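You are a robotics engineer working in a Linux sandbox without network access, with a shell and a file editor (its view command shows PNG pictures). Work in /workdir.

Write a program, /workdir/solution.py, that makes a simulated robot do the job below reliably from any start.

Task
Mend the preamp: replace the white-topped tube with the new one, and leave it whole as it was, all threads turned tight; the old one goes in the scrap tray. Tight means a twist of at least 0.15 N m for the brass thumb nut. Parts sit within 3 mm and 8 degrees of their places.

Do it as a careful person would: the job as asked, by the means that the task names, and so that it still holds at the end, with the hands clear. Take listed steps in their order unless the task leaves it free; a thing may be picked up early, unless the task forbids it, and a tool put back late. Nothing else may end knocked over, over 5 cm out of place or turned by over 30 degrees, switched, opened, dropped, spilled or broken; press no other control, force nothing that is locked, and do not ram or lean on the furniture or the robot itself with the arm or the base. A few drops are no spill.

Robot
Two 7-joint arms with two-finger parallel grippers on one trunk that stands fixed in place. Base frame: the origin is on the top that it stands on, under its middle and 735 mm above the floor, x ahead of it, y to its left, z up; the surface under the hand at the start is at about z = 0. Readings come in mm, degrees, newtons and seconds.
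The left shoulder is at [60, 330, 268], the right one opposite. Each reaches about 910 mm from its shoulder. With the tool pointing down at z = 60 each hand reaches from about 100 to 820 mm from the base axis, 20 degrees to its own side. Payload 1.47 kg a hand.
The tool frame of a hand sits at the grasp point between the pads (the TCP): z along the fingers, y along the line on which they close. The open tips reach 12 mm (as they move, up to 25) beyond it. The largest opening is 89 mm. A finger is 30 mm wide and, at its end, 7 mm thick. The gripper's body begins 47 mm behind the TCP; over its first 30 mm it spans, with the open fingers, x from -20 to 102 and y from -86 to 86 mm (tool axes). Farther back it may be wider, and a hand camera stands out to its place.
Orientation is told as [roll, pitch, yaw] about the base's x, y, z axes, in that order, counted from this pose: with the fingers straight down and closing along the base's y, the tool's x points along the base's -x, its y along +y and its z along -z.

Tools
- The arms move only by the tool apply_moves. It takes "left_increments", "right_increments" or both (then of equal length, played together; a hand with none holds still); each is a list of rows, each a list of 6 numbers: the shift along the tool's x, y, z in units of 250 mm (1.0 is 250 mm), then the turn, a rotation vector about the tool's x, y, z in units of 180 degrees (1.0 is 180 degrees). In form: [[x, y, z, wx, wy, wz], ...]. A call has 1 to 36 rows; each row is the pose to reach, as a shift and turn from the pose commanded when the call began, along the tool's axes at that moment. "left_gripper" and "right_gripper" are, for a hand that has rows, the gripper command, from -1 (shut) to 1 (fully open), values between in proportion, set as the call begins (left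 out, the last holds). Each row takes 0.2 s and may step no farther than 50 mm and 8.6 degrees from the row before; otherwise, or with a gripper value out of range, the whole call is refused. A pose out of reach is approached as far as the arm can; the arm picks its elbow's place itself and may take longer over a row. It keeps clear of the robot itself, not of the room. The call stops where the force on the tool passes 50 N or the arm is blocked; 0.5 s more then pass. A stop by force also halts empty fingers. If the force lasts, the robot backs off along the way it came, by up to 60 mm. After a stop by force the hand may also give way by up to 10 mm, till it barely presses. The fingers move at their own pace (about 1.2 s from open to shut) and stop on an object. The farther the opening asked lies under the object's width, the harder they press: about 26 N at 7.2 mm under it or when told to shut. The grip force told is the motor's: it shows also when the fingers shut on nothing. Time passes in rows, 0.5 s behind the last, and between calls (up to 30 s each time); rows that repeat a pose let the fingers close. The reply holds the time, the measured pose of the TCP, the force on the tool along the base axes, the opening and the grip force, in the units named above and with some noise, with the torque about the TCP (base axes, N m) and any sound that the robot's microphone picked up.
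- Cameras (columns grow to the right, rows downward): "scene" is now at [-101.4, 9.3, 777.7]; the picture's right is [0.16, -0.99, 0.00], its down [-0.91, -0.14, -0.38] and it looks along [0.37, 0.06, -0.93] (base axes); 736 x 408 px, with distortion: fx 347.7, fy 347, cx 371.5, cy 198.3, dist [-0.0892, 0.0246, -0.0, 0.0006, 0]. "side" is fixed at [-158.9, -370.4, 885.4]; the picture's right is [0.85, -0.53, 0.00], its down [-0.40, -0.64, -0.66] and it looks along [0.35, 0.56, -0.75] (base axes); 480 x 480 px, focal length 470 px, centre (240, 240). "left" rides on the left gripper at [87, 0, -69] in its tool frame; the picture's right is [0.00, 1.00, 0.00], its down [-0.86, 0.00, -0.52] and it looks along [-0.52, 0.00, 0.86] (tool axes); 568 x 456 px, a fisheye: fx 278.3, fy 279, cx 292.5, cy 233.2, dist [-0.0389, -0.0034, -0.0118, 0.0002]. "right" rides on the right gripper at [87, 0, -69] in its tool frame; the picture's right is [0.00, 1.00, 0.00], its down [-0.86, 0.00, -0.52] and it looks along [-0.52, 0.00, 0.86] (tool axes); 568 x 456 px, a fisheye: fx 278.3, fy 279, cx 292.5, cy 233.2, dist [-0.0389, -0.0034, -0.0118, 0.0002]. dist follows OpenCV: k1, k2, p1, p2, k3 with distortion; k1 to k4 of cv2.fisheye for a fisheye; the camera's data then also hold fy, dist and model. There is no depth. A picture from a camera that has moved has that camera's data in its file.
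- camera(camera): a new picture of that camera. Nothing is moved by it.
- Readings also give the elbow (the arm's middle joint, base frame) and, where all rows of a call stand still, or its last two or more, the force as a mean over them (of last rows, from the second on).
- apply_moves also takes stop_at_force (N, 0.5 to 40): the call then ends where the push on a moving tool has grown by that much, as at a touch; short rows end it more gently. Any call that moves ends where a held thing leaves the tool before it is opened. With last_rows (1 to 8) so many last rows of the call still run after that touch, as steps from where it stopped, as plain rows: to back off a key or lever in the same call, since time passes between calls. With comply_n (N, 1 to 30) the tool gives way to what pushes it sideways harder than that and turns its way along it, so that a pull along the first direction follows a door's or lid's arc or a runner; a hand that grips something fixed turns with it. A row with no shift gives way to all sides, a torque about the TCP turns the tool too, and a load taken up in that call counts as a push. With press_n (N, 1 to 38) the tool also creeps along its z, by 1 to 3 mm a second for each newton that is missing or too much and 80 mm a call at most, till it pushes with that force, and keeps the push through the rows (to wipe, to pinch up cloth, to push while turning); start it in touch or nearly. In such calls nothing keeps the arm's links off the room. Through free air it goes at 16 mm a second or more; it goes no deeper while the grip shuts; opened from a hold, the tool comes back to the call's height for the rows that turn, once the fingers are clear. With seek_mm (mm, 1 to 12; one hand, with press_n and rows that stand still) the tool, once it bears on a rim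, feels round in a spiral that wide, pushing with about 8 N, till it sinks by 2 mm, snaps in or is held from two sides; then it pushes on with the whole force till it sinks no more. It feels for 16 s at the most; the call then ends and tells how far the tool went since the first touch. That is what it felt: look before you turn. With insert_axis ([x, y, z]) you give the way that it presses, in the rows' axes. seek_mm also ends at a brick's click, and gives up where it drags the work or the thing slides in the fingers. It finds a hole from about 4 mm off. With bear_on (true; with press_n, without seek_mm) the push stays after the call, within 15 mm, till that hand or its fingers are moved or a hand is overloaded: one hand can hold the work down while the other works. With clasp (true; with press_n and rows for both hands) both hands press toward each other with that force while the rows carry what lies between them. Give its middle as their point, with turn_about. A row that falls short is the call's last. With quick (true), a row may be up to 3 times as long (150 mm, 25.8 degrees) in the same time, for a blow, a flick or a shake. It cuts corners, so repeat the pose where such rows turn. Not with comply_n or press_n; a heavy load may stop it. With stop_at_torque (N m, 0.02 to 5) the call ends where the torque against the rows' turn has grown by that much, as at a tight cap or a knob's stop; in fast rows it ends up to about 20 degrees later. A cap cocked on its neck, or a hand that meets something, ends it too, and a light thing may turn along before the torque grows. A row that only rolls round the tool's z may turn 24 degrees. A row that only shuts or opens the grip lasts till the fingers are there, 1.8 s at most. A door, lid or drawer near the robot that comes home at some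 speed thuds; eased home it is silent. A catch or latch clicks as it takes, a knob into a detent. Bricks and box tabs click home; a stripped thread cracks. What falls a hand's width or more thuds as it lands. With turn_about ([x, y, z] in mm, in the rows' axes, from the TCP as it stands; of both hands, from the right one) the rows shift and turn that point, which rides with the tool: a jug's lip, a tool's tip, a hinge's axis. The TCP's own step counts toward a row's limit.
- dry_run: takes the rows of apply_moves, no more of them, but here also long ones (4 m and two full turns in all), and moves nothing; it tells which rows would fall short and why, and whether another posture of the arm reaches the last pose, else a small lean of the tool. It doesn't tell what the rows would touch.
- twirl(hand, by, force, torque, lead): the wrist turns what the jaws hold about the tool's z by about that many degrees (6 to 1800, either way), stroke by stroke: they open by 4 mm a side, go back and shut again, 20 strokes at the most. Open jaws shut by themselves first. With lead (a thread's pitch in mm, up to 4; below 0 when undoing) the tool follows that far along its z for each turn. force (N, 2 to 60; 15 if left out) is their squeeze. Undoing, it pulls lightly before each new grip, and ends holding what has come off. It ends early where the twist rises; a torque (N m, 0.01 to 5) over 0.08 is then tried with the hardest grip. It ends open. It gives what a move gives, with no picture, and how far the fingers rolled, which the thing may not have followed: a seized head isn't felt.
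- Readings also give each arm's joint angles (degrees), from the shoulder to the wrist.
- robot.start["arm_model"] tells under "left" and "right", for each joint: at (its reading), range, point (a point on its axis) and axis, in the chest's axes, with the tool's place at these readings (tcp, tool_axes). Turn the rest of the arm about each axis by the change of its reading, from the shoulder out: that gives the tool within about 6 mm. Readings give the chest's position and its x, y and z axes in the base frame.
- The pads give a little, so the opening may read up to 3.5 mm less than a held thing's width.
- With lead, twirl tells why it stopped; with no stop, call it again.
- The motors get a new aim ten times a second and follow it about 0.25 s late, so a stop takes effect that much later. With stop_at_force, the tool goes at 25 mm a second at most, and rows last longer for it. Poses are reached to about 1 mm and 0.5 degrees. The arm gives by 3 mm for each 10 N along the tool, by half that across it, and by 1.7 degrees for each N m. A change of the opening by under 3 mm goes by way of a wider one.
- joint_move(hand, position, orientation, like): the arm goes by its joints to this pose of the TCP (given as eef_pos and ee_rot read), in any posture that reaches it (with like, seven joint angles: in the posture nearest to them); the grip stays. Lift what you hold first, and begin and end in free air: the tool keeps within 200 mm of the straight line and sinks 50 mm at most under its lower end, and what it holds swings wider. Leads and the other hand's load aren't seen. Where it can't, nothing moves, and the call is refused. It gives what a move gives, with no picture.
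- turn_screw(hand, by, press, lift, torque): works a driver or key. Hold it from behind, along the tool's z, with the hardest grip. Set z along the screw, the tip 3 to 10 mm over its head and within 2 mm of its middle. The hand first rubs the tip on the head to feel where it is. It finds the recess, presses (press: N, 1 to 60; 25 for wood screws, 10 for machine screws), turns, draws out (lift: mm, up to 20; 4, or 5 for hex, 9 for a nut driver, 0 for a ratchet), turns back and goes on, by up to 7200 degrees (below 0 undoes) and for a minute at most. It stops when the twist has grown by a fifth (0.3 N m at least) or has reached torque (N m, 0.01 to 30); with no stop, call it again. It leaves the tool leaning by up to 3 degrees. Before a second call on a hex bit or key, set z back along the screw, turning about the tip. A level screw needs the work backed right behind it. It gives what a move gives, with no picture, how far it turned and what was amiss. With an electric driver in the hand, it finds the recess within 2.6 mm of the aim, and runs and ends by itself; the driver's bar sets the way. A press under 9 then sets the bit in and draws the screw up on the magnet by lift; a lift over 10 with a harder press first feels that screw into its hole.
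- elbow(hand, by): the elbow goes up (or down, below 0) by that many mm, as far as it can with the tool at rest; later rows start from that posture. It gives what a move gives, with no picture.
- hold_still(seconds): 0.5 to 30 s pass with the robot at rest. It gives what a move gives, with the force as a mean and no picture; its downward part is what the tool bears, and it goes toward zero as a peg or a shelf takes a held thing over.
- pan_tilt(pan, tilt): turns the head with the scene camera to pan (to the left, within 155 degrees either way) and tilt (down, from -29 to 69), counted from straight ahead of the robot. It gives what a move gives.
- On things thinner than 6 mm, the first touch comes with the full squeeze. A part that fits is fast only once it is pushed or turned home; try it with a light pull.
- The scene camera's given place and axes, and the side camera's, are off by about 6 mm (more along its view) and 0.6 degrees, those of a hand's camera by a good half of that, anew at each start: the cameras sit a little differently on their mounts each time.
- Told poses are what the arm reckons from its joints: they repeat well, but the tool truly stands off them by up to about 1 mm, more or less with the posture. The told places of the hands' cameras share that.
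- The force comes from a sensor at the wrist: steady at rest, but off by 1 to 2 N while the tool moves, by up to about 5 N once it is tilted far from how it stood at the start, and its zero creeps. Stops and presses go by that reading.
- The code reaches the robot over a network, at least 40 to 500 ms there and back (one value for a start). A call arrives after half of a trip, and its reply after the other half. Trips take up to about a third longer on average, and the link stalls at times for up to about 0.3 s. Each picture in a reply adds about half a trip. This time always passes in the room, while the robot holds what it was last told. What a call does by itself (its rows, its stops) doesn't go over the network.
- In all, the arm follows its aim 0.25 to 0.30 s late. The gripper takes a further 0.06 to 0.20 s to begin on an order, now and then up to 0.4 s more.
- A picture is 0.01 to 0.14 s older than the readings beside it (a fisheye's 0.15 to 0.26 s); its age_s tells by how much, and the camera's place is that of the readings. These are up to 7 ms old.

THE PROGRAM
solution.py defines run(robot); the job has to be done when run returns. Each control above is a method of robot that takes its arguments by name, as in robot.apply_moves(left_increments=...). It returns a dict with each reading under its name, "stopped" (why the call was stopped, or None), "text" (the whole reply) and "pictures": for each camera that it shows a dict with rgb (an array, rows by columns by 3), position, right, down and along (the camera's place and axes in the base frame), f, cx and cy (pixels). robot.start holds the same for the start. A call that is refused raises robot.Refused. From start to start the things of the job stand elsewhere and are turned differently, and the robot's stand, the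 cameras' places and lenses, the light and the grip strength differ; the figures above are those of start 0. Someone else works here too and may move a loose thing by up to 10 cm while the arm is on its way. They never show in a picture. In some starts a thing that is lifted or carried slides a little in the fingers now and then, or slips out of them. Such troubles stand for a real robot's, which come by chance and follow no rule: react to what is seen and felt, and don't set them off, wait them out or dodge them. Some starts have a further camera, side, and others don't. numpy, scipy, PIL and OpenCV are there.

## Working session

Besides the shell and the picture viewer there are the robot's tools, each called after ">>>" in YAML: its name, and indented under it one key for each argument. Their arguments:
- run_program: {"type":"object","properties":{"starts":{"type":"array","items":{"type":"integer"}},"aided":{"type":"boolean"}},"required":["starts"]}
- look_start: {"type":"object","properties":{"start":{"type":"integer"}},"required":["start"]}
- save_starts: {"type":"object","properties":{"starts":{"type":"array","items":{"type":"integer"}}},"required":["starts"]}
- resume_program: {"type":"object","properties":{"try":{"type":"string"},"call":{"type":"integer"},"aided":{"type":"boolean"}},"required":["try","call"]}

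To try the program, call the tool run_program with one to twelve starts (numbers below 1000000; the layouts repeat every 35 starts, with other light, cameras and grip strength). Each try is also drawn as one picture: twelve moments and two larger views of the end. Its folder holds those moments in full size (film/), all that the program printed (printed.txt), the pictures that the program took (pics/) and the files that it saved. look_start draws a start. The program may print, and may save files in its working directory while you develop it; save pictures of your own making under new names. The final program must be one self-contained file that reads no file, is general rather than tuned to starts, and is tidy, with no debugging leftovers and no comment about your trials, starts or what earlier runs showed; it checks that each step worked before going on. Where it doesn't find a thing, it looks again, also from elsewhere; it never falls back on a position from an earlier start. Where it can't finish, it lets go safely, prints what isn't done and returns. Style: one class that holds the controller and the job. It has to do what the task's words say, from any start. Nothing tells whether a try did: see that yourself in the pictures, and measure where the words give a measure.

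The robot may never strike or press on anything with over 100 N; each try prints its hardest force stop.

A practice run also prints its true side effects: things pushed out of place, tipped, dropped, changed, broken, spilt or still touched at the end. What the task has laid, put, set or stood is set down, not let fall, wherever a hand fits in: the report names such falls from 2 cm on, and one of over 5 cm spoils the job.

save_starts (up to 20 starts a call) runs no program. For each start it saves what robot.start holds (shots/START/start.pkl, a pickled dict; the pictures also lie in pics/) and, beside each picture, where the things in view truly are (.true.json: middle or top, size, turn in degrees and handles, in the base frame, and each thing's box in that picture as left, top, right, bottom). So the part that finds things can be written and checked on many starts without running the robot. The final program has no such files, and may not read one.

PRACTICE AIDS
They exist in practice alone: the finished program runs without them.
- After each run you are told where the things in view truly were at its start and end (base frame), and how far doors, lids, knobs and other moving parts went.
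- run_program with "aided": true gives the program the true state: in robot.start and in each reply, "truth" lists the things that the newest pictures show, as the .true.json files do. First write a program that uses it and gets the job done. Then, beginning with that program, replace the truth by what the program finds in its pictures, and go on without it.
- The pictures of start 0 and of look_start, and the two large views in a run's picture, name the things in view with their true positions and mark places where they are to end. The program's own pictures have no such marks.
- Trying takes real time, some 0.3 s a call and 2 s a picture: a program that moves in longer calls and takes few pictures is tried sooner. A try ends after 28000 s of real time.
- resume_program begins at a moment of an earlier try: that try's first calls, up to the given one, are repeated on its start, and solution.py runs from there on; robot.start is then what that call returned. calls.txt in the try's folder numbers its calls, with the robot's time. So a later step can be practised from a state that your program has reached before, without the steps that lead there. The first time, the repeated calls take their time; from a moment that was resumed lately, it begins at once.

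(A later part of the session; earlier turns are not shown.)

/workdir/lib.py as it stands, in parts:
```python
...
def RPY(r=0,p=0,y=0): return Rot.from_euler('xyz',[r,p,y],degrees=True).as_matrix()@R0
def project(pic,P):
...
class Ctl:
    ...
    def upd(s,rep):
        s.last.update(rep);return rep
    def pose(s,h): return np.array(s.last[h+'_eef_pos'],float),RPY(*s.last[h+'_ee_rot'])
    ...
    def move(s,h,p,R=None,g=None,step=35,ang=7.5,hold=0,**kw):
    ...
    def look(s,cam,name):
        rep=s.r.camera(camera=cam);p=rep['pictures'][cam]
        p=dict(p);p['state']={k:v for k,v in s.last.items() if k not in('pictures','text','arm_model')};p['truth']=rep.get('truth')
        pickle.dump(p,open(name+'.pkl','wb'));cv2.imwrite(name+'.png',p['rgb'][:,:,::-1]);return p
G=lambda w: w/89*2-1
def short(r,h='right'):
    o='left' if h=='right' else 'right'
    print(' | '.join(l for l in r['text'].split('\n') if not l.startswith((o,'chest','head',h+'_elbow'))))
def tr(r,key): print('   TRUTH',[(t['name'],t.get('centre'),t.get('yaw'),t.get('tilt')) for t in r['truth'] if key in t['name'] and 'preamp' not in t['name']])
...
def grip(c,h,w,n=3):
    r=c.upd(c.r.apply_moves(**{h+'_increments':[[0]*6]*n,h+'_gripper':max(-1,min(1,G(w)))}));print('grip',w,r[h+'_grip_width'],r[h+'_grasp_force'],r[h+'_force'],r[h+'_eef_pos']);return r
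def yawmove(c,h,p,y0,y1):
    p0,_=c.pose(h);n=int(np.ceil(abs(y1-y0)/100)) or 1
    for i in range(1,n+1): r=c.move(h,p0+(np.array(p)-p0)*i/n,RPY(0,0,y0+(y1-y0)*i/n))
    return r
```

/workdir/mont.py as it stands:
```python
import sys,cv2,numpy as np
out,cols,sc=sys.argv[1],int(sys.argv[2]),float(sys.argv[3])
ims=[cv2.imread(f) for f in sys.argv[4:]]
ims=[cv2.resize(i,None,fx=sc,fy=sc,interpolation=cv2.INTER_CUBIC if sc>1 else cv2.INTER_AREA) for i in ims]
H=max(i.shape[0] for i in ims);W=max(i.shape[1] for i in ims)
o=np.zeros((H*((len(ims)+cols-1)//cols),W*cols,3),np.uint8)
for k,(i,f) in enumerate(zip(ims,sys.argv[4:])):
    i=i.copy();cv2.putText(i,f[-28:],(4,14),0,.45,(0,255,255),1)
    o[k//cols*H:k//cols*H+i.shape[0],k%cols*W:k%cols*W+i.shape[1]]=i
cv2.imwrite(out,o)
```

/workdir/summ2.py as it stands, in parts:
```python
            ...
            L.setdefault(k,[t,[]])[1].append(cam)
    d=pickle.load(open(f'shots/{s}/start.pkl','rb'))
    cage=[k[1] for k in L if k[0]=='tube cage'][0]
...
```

View /workdir/v/m.png

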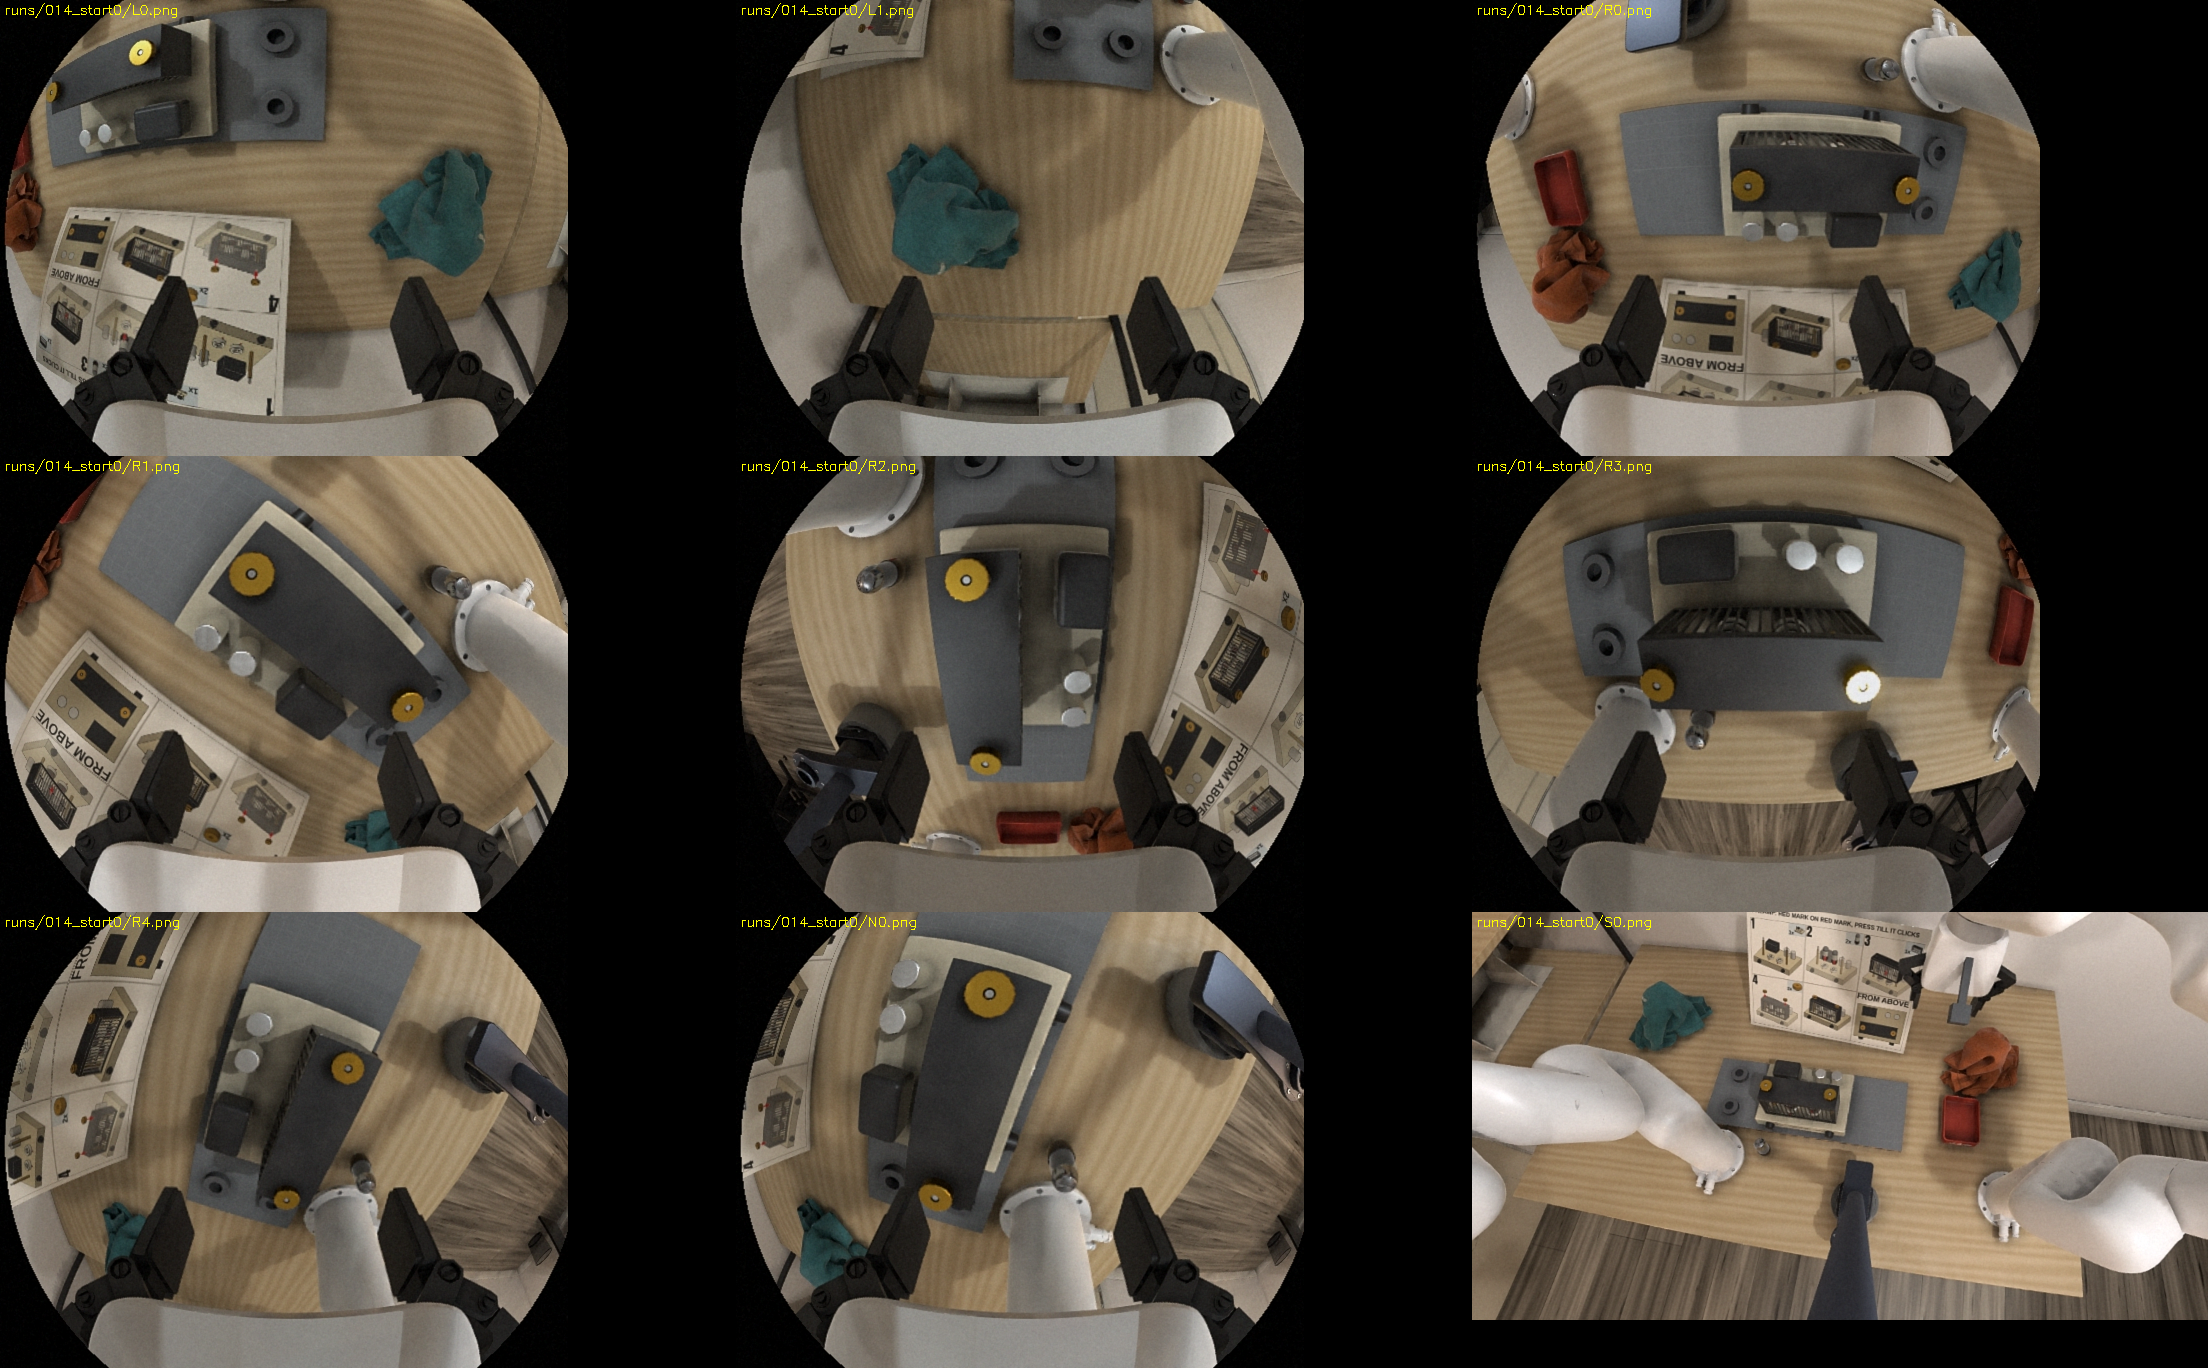

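```bash
cd /workdir; cat > crop1.py <<'E'
from lib import *
import glob,os
rows=[]
for s in [0,1,2,6,10,11,13,18,19,22,24,34]:
    st=pickle.load(open(f'shots/{s}/start.pkl','rb'))
    import json
    T=json.load(open(glob.glob(f'shots/{s}/**/*scene*.true.json',recursive=True)[0]))
    T=T if isinstance(T,list) else T['things']
    N=[t for t in T if t['name']=='tube' and t['centre'][2]<70][0]
    if s==0: print(N)
    ims=[]
    for n in ['L0','L1','S0','R0','R1','R2','R3','R4','N1']:
        f=f'runs/014_start{s}/{n}.pkl'
        if not os.path.exists(f): ims.append(np.zeros((160,160,3),np.uint8));continue
        p=pickle.load(open(f,'rb'));u,v=project(p,N['centre'])[0]
        M=np.array([[2,0,80-2*u],[0,2,80-2*v]])
        ims.append(cv2.warpAffine(p['rgb'][:,:,::-1].copy(),M,(160,160),flags=cv2.INTER_CUBIC))
    r=np.hstack(ims);cv2.putText(r,str(s),(3,14),0,.5,(0,255,255),1);rows.append(r)
cv2.imwrite('v/m.png',np.vstack(rows))
E
python crop1.py
```

```text
{'name': 'tube', 'centre': [87.0, 220.0, 37.0], 'size': [30.0, 30.0, 74.0], 'yaw': 159.0, 'tilt': 0, 'foot_top_z': [0.0, 74.0], 'box': [282, 226, 300, 245]}
```

View /workdir/v/m.png

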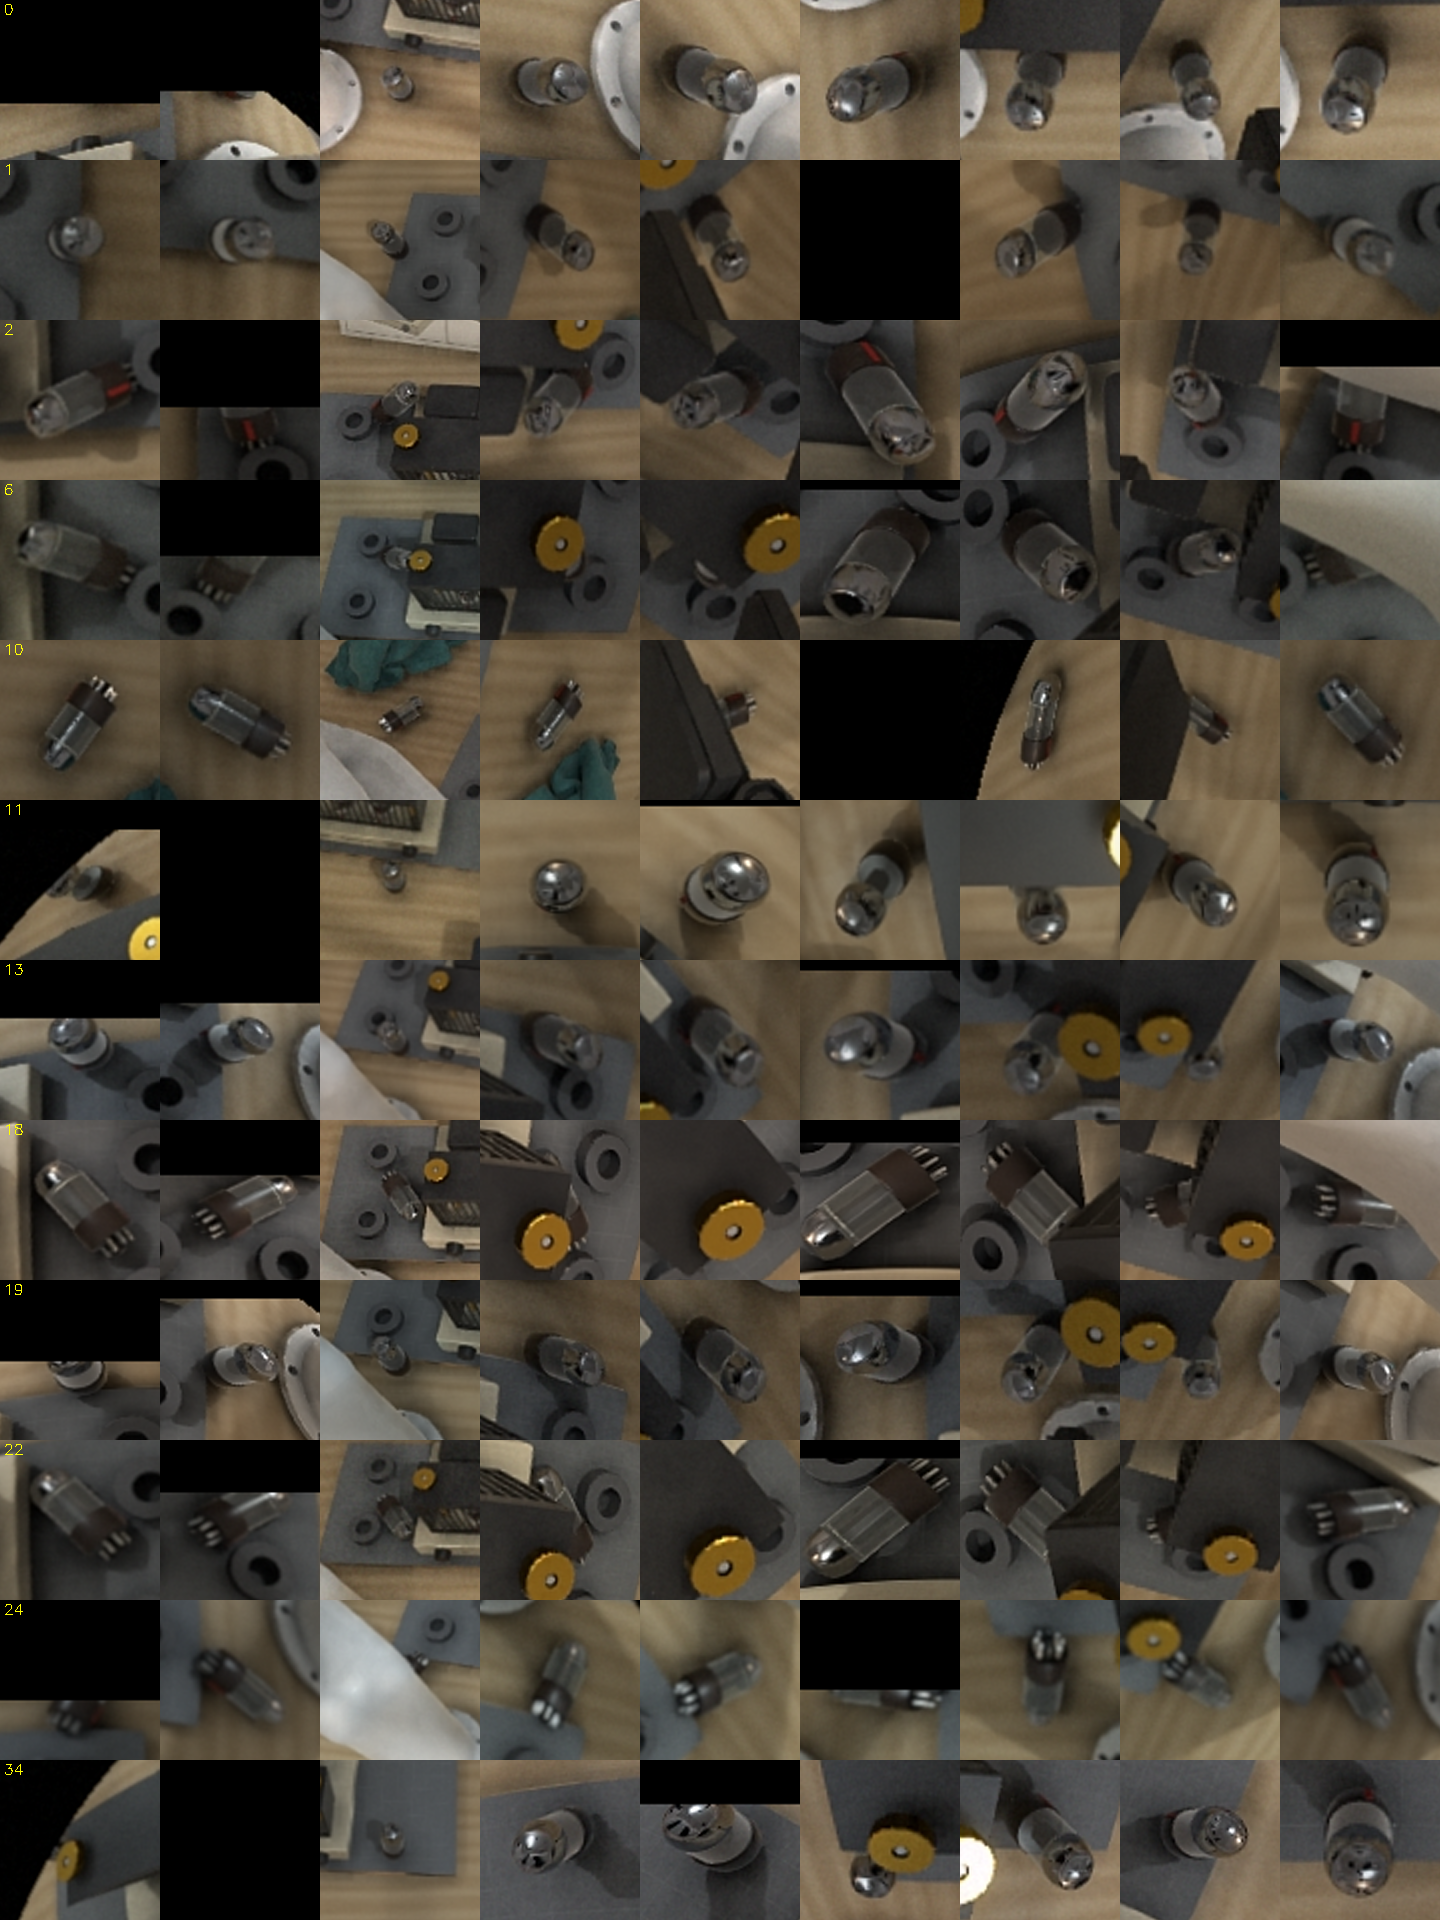

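```bash
cd /workdir; d=runs/011_start0; python mont.py v/m.png 3 1 $d/e0.png $d/e1.png $d/e2.png $d/e4.png $d/e5.png $d/e6.png; tail -25 $d/calls.txt; cat $d/solution.py; python - <<'E'
import pickle
p=pickle.load(open('/workdir/runs/011_start0/e6.pkl','rb'))
for t in p['truth']: print(t)
E
```

```text
63 530.0 s apply_moves
64 530.4 s camera
65 534.3 s apply_moves
66 534.8 s camera
67 537.0 s apply_moves
68 539.9 s apply_moves
69 541.9 s apply_moves
70 545.7 s apply_moves
71 546.3 s camera
72 549.6 s apply_moves
73 550.9 s apply_moves
74 551.5 s camera
75 553.2 s apply_moves
76 553.8 s camera
77 557.0 s apply_moves
78 557.6 s camera
79 559.5 s apply_moves
80 562.3 s apply_moves
81 563.9 s pan_tilt
82 564.4 s camera
83 565.2 s dry_run
84 565.6 s dry_run
85 566.2 s dry_run
86 566.7 s dry_run
87 567.2 s dry_run
import sys,os
sys.path.insert(0,'/workdir')
from lib import *
def run(robot):
    c=Ctl(robot)
    c.upd(robot.hold_still(seconds=0.5))
    c.move('right',[195,124,220],RPY(0,0,-90));c.look('right','e0')
    c.move('right',[229,-220,220],RPY(0,0,0));c.look('right','e1')
    c.move('right',[229,-220,85],RPY(0,0,0))
    r=c.move('right',[229,-220,55],RPY(0,0,0),step=2,stop_at_force=3);tr(r,'white')
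    grip(c,'right',45)
    r=c.move('right',[229,-220,200],RPY(0,0,0),step=10);tr(r,'white');c.look('right','e2')
    c.move('right',[260,124,200],RPY(0,0,0))
    c.move('right',[260,124,165],RPY(0,0,0));c.look('right','e3')
    c.move('right',[195,124,165],RPY(0,0,0));c.look('right','e4')
    c.move('right',[195,124,110],RPY(0,0,-60),g=G(20));c.look('right','e5')
    c.move('right',[195,124,200],RPY(0,0,-60))
    c.move('right',[195,-30,200],RPY(0,0,0))
    robot.pan_tilt(pan=20,tilt=69);c.look('scene','e6')
    for p,rot in [([87,220,70],[0,0,45]),([87,220,70],[20,0,0]),([87,220,70],[30,0,0]),([87,220,70],[20,0,90]),([87,220,70],[30,15,0])]:
        R=RPY(*rot);R=Rot.from_euler('xy',rot[:2],degrees=True).as_matrix()@RPY(0,0,rot[2])
        rows=c.rows('right',[120,100,220],R,4000,400)+c.rows('right',np.array(p)-R[:,2]*80,R,4000,400)+c.rows('right',p,R,4000,400)
        print(rot,robot.dry_run(right_increments=rows)['text'])
{'name': 'tube cage', 'centre': [187.0, -39.0, 51.0], 'size': [166.0, 56.0, 84.0], 'yaw': 0.0, 'tilt': 0, 'foot_top_z': [9.0, 93.0]}
{'name': 'tube', 'centre': [195.0, 176.0, 77.0], 'size': [30.0, 30.0, 74.0], 'yaw': -90.0, 'tilt': 0, 'foot_top_z': [40.0, 114.0]}
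{'name': 'tube', 'centre': [87.0, 220.0, 37.0], 'size': [30.0, 30.0, 74.0], 'yaw': 159.0, 'tilt': 0, 'foot_top_z': [0.0, 74.0]}
{'name': 'brass thumb nut', 'centre': [291.0, -10.0, 16.0], 'size': [25.0, 25.0, 13.0], 'yaw': 157.0, 'tilt': 0, 'foot_top_z': [9.0, 22.0]}
{'name': 'brass thumb nut', 'centre': [291.0, -60.0, 16.0], 'size': [25.0, 25.0, 13.0], 'yaw': -92.0, 'tilt': 0, 'foot_top_z': [9.0, 22.0]}
{'name': 'white-topped tube', 'centre': [231.0, -220.0, 41.0], 'size': [30.0, 30.0, 74.0], 'yaw': 8.0, 'tilt': 0, 'foot_top_z': [4.0, 78.0]}
{'name': 'scrap tray', 'top': [229.0, -220.0, 4.0], 'size': [76.0, 106.0], 'yaw': -89.0}
{'name': 'tube preamp', 'centre': [219.0, 150.0, 72.0], 'size': [210.0, 162.0, 126.0], 'yaw': -90.0, 'tilt': 0, 'foot_top_z': [9.0, 135.0]}
{'name': 'preamp board', 'centre': [225.0, 150.0, 12.0], 'size': [480.0, 180.0, 23.0], 'yaw': -90.0, 'tilt': 0, 'foot_top_z': [0.0, 23.0]}
{'name': 'scrap tray', 'centre': [229.0, -220.0, 14.0], 'size': [85.0, 115.0, 28.0], 'yaw': -89.0, 'tilt': 0, 'foot_top_z': [0.0, 28.0]}
{'name': 'orange band t-shirt', 'centre': [395.0, -272.0, 36.0], 'corners': [[456.0, -375.0, 6.0], [491.0, -290.0, 11.0], [343.0, -167.0, 5.0], [304.0, -244.0, 13.0]], 'top_z': 125.0, 'own_corners': [[474.0, -273.0, 2.0], [402.0, -283.0, 2.0], [348.0, -180.0, 1.0], [450.0, -355.0, 1.0]], 'lies_open': 0.19, 'neck': [313.0, -259.0, 5.0]}
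{'name': 'preamp leaflet', 'centre': [511.0, 132.0, 133.0], 'size': [420.0, 193.0, 265.0], 'yaw': -94.0, 'tilt': 0, 'foot_top_z': [0.0, 265.0]}
```

View /workdir/v/m.png

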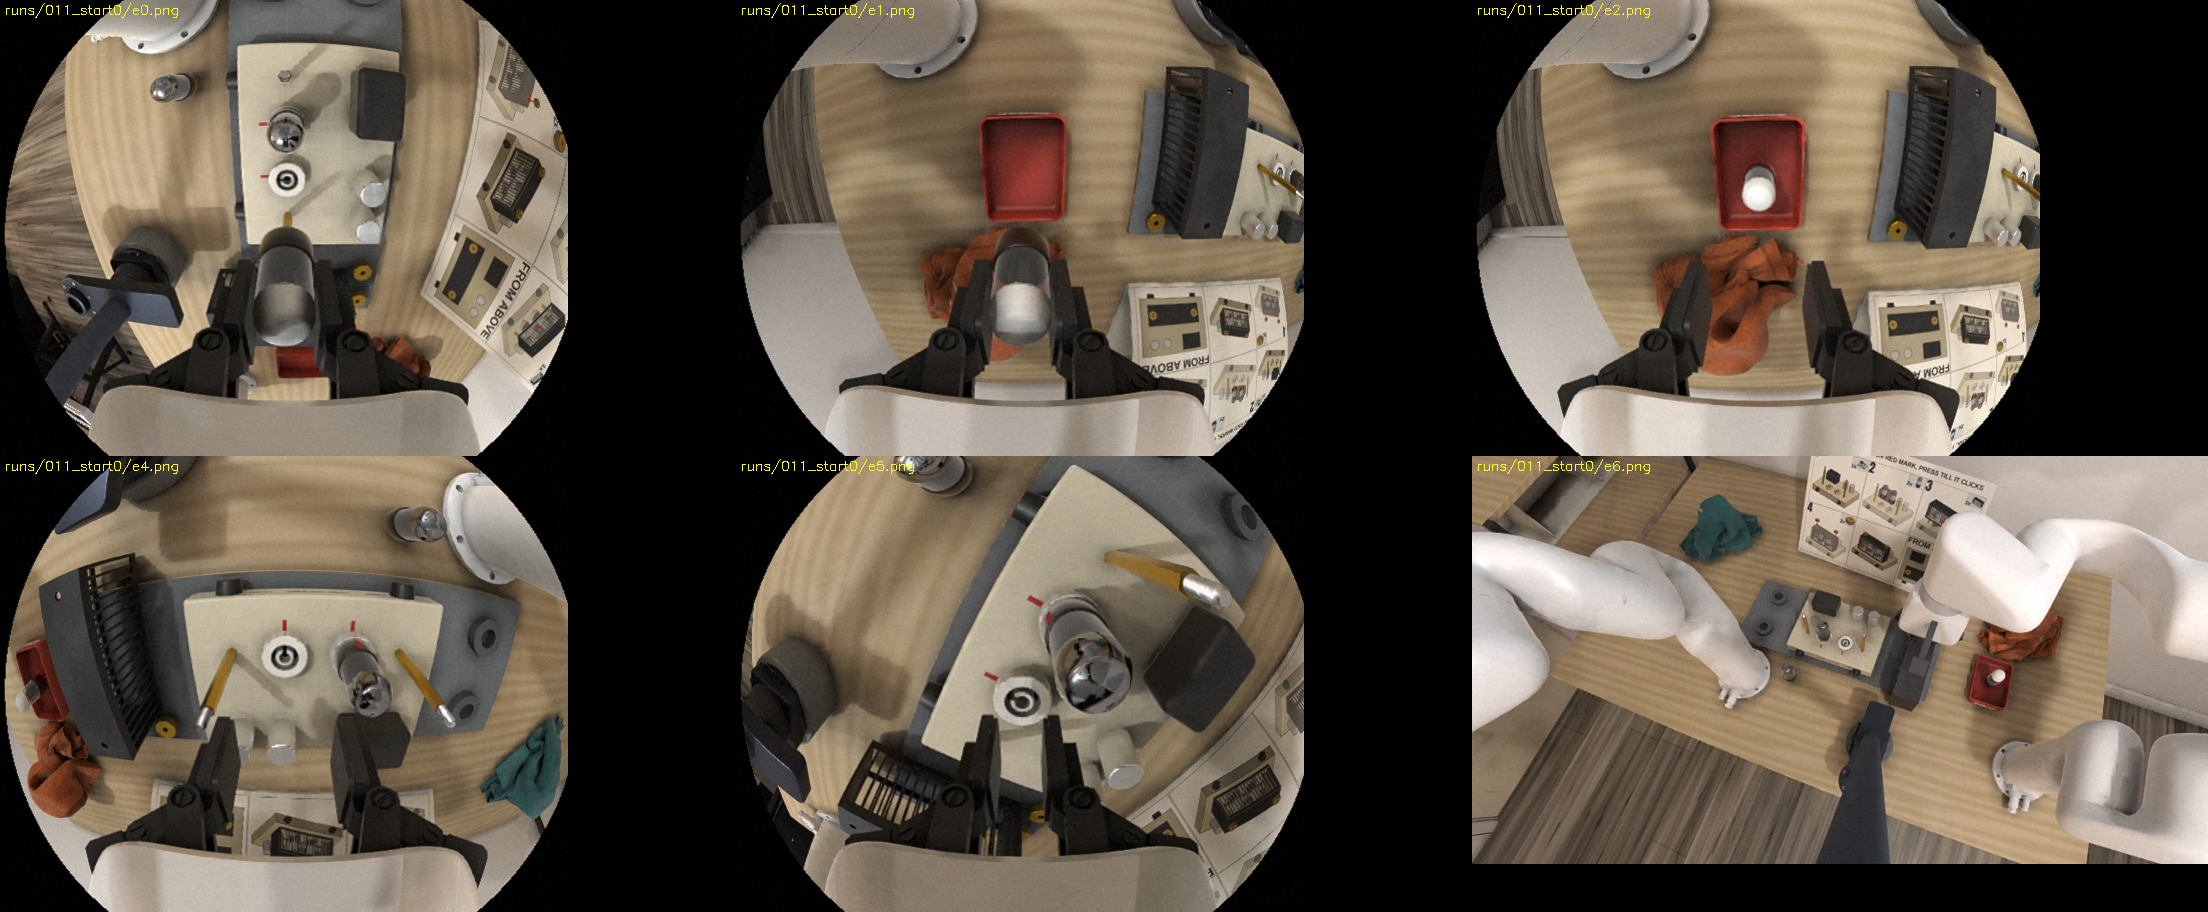

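```bash
cd /workdir; cat > solution.py <<'E'
import sys,os
sys.path.insert(0,'/workdir')
from lib import *
def run(robot):
    c=Ctl(robot)
    c.upd(robot.hold_still(seconds=0.5))
    yawmove(c,'right',[231,-220,200],0,-217)
    c.move('right',[231,-220,110],RPY(0,0,-217),g=G(50));c.look('right','f0')
    c.move('right',[231,-220,69],RPY(0,0,-217),step=10);c.look('right','f1')
    r=grip(c,'right',0,8);tr(r,'white');c.look('right','f2')
    r=c.move('right',[231,-220,220],RPY(0,0,-217));tr(r,'white');c.look('right','f3')
    yawmove(c,'right',[195,124,220],-217,45);r=c.look('right','f4')
    r=c.move('right',[196.5,124,125],RPY(0,0,45),step=15);tr(r,'white');c.look('right','f5')
    r=c.move('right',[196.5,124,100],RPY(0,0,45),step=2,stop_at_force=3);tr(r,'white');c.look('right','f6')
    r=c.upd(robot.apply_moves(right_increments=[[0]*6]*10,press_n=20,seek_mm=4));short(r);tr(r,'white');c.look('right','f7')
E
```

```text
(no output)
```

>>> resume_program:
  try: "011_start0"
  call: 82
  aided: true

```text
start 0: the program ran to its end; ended at 616 s after 22 calls; force stops 0; side effects: preamp dead is still touched; picture: runs/015_start0/film.png
truly, at the start (base frame, mm): tube cage middle [195.0, 150.0, 81.0], turned -90.0 degrees; tube middle [195.0, 176.0, 77.0], turned -90.0 degrees; tube middle [87.0, 220.0, 37.0], turned 159.0 degrees; brass thumb nut middle [195.0, 218.0, 129.0], turned -90.0 degrees; brass thumb nut middle [195.0, 82.0, 129.0], turned -90.0 degrees; white-topped tube middle [195.0, 124.0, 77.0], turned -90.0 degrees; scrap tray top [229.0, -220.0, 4.0], turned -89.0 degrees; teal band t-shirt middle [405.0, 572.0, 36.0], its own corners (two of the hem, then the upper outer ends) [[326.0, 572.0, 2.0], [398.0, 583.0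, 2.0], [452.0, 479.0, 1.0], [350.0, 655.0, 1.0]], the middle of its top edge [487.0, 559.0, 5.0], 19% lying open; preamp leaflet middle [511.0, 132.0, 133.0], turned -94.0 degrees; tube preamp middle [219.0, 150.0, 72.0], turned -90.0 degrees; preamp board middle [225.0, 150.0, 12.0], turned -90.0 degrees
truly, at the end (base frame, mm): tube cage middle [187.0, -39.0, 51.0], turned 0.0 degrees; tube middle [195.0, 176.0, 77.0], turned -90.0 degrees; tube middle [87.0, 220.0, 37.0], turned 159.0 degrees; brass thumb nut middle [291.0, -10.0, 16.0], turned 157.0 degrees; brass thumb nut middle [291.0, -60.0, 16.0], turned -92.0 degrees; white-topped tube middle [195.0, 123.0, 77.0], turned -98.0 degrees; scrap tray top [229.0, -220.0, 4.0], turned -89.0 degrees; tube preamp middle [219.0, 150.0, 72.0], turned -90.0 degrees; preamp board middle [225.0, 150.0, 12.0], turned -90.0 degrees; preamp leaflet middle [511.0, 132.0, 133.0], turned -94.0 degrees; scrap tray middle [229.0, -220.0, 14.0], turned -89.0 degrees; desk synthesizer middle [260.0, 150.0, -305.0], turned -90.0 degrees; microphone foot middle [250.0, 410.0, -216.0], turned -90.0 degrees; orange band t-shirt middle [395.0, -272.0, 36.0], its own corners (two of the hem, then the upper outer ends) [[474.0, -273.0, 2.0], [402.0, -283.0, 2.0], [348.0, -180.0, 1.0], [450.0, -355.0, 1.0]], the middle of its top edge [313.0, -259.0, 5.0], 19% lying open; microphone board middle [250.0, 410.0, -227.0], turned -90.0 degrees
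move right [206.5 -93.2 199.6] -> [206.6, -93.3, 200.0] [0.0, 0.1, -72.3] F [0.0, 0.2, -0.6] w 19.6 0.0 stop None t 569.3
move right [ 218.8 -156.6  199.8] -> [219.5, -156.8, 199.8] [0.0, 0.0, -144.6] F [-0.4, 0.1, -0.1] w 19.6 0.1 stop None t 572.4
move right [ 231. -220.  200.] -> [230.9, -219.7, 200.4] [-0.1, -0.3, 142.9] F [-0.1, -0.1, 0.0] w 19.6 0.1 stop None t 575.5
move right [ 231 -220  110] -> [230.3, -220.8, 109.8] [0.3, 0.2, 143.0] F [0.1, 0.2, -0.2] w 49.6 0.0 stop None t 577.2
move right [ 231 -220   69] -> [231.2, -219.4, 68.9] [0.2, 0.1, 143.0] F [-0.3, 0.0, -0.2] w 49.6 0.0 stop None t 580.1
grip 0 27.4 26.1 [0.1, 0.2, -0.2] [231.4, -219.4, 69.1]
   TRUTH [('white-topped tube', [231.0, -219.0, 41.0], 0.0, 1)]
move right [ 231 -220  220] -> [230.5, -220.9, 219.9] [-0.3, -0.1, 143.0] F [-0.3, 0.2, -0.1] w 27.4 25.9 stop None t 587.1
   TRUTH [('white-topped tube', [230.0, -220.0, 192.0], 0.0, 1)]
move right [ 218.7 -105.9  219.9] -> [218.9, -105.7, 219.2] [0.0, -0.2, -129.7] F [-0.2, -0.1, -0.7] w 27.4 26.0 stop None t 591.4
move right [206.8   9.  220. ] -> [206.3, 8.9, 221.2] [0.2, -0.1, -42.4] F [-0.1, 0.0, -0.6] w 26.6 26.0 stop None t 595.0
move right [195. 124. 220.] -> [194.9, 124.4, 219.9] [0.1, -0.1, 45.3] F [0.0, 0.3, -0.4] w 26.6 25.9 stop None t 598.8
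move right [196.5 124.  125. ] -> [196.5, 123.3, 124.7] [0.1, 0.1, 44.8] F [0.0, 0.2, -0.5] w 26.6 25.6 stop None t 602.4
   TRUTH [('white-topped tube', [198.0, 125.0, 97.0], -98.0, 1)]
move right [196.5 124.  100. ] -> [196.4, 123.7, 115.9] [0.1, 0.0, 44.8] F [-0.1, 0.5, 0.5] w 26.6 25.9 stop stopped in row 7 (right hand): the force on the tool changed by as much as was asked; the commanded pose now lies on the row's line, as far along as the tool got t 605.6
   TRUTH [('white-topped tube', [198.0, 125.0, 88.0], -98.0, 1)]
time: 615.4 | right_eef_pos: [193.3, 122.1, 105.1] | right_ee_rot: [0.0, -0.4, 44.8] | right_force: [0.2, 0.3, 0.3] | right_mean force: [-0.11, -0.15, 7.6] | right_moment: [0.04, -0.08, -0.01] | right_grip_width: 26.6 | right_grasp_force: 26.3 | right_joint angles: [79.3, 10.0, -5.7, 126.7, 1.2, 42.9, -152.0] | right joints allow a turn about the tool's z of: [360.0, -20.0] | the right tool went since the first touch: [-3.8, -3.0, -11.0] | heard: snap | stopped in row 10 (right hand): it sank and bears again, or is held from two sides; the commanded pose is now the measured one
   TRUTH [('white-topped tube', [195.0, 123.0, 77.0], -98.0, 1)]
```

```bash
cd /workdir; d=runs/015_start0; python - <<'E'
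import cv2,numpy as np,pickle
ims=[cv2.imread(f'/workdir/runs/015_start0/f{i}.png') for i in (0,1,2,3,5,7)]
ims=[cv2.resize(i[150:400,190:400],None,fx=2.5,fy=2.5,interpolation=cv2.INTER_CUBIC) for i in ims]
cv2.imwrite('/workdir/v/m.png',np.vstack([np.hstack(ims[:3]),np.hstack(ims[3:])]))
st=pickle.load(open('/workdir/shots/0/start.pkl','rb'))
print(st['arm_model'])
E
tail -5 $d/calls.txt
```

```text
{'left': {'at': [-57.16, -27.16, 21.43, 114.12, 9.48, 91.23, 142.21], 'range': [[-175.0, 175.0], [-116.0, 118.0], [-175.0, 175.0], [-3.0, 181.0], [-175.0, 175.0], [-95.0, 178.0], [-175.0, 175.0]], 'point': [[60.0, 330.0, 0.0], [60.0, 330.0, 0.0], [-12.5, 217.6, 260.7], [27.2, 243.8, 283.0], [304.6, 441.6, 367.7], [304.6, 441.6, 367.7], [364.9, 488.4, 270.9]], 'axis': [[0.0, 0.0, -1.0], [-0.8402, 0.5423, 0.0], [0.2476, 0.3835, -0.8897], [-0.6058, 0.778, 0.1668], [-0.7913, -0.611, -0.0242], [-0.6112, 0.7915, 0.0022], [-0.0009, -0.0035, 1.0]], 'slides': [False, False, False, False, False, False, False], 'tcp': [365.0, 489.0, 121.1], 'tool_axes': [[-1.0, 0.002, -0.0009], [0.002, 1.0, 0.0035], [0.0009, 0.0035, -1.0]]}, 'right': {'at': [50.74, -2.14, 4.75, 88.52, 0.07, 93.66, -124.43], 'range': [[-175.0, 175.0], [-116.0, 118.0], [-175.0, 175.0], [-3.0, 181.0], [-175.0, 175.0], [-95.0, 178.0], [-175.0, 175.0]], 'point': [[60.0, -330.0, 0.0], [60.0, -330.0, 0.0], [53.1, -338.5, 292.8], [82.8, -295.2, 294.8], [273.5, -17.4, 393.7], [273.5, -17.4, 393.7], [316.6, 45.0, 296.6]], 'axis': [[0.0, 0.0, 1.0], [-0.7743, 0.6328, 0.0], [-0.0236, -0.0289, 0.9993], [-0.824, 0.5666, -0.0031], [0.5654, 0.8224, 0.063], [-0.824, 0.5666, -0.0019], [0.0011, -0.0018, -1.0]], 'slides': [False, False, False, False, False, False, False], 'tcp': [316.8, 44.7, 146.8], 'tool_axes': [[-1.0, 0.0014, -0.0011],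 [0.0014, 1.0, -0.0018], [0.0011, -0.0018, -1.0]]}}
100 602.9 s camera
101 605.6 s apply_moves
102 606.1 s camera
103 615.4 s apply_moves
104 615.8 s camera
```

View /workdir/v/m.png

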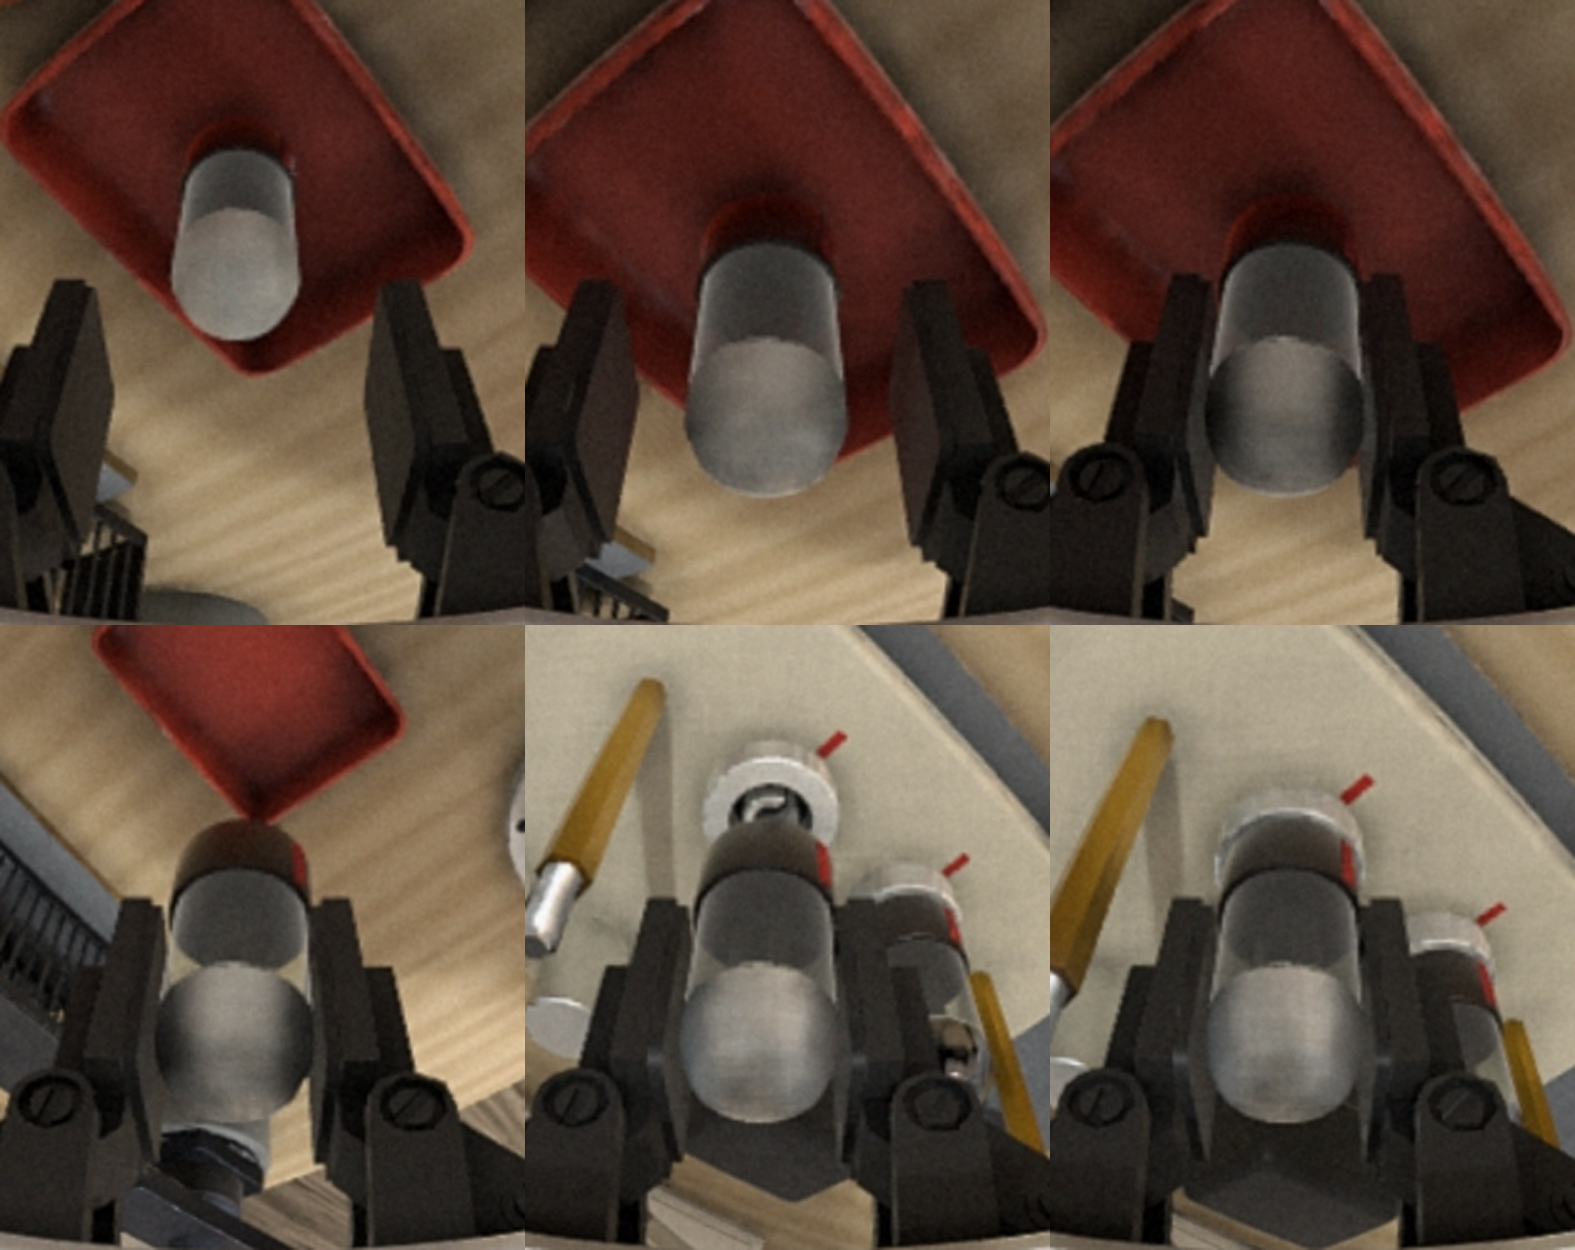

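```bash
cd /workdir; cat > solution.py <<'E'
import sys,os
sys.path.insert(0,'/workdir')
from lib import *
def run(robot):
    c=Ctl(robot)
    c.upd(robot.hold_still(seconds=0.5))
    p,R=c.pose('right')
    r=c.move('right',p+[0,0,4],R,step=1,stop_at_force=4);tr(r,'white')
    r=c.move('right',p,R,step=1)
    r=c.move('right',p,RPY(0,0,53),ang=2,stop_at_torque=.05);tr(r,'white');print(r['right_moment'])
    r=c.move('right',p,RPY(0,0,68),ang=2,stop_at_torque=.05);tr(r,'white');print(r['right_moment'])
    r=c.move('right',p,RPY(0,0,53),ang=2,stop_at_torque=.05);tr(r,'white');print(r['right_moment'])
    grip(c,'right',36,5)
    r=c.move('right',p+[0,0,100],step=10);tr(r,'white')
    c.move('right',[195,150,200],RPY(0,0,0));c.look('right','g0')
    c.move('right',[195,150,190],RPY(0,0,-90));c.look('right','g1')
    c.move('right',[187,-39,190],RPY(0,0,0),g=G(80));c.look('right','g2')
    c.move('right',[187,-39,92],RPY(0,0,0),step=15);c.look('right','g3')
    r=grip(c,'right',0,6);tr(r,'cage');c.look('right','g4')
    r=c.move('right',[187,-39,240],RPY(0,0,0));tr(r,'cage')
    r=c.move('right',[195,150,240],RPY(0,0,-90));tr(r,'cage');c.look('right','g5')
    r=c.move('right',[196.5,151,142],RPY(0,0,-89.5),step=10,stop_at_force=4);tr(r,'cage');c.look('right','g6')
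    r=c.move('right',[196.5,151,118],RPY(0,0,-89.5),step=2,stop_at_force=3);tr(r,'cage');c.look('right','g7')
    r=c.upd(robot.apply_moves(right_increments=[[0]*6]*10,press_n=8,seek_mm=4));short(r);tr(r,'cage');c.look('right','g8')
    print([t for t in r['truth'] if t['name']=='tube preamp'])
E
```

```text
(no output)
```

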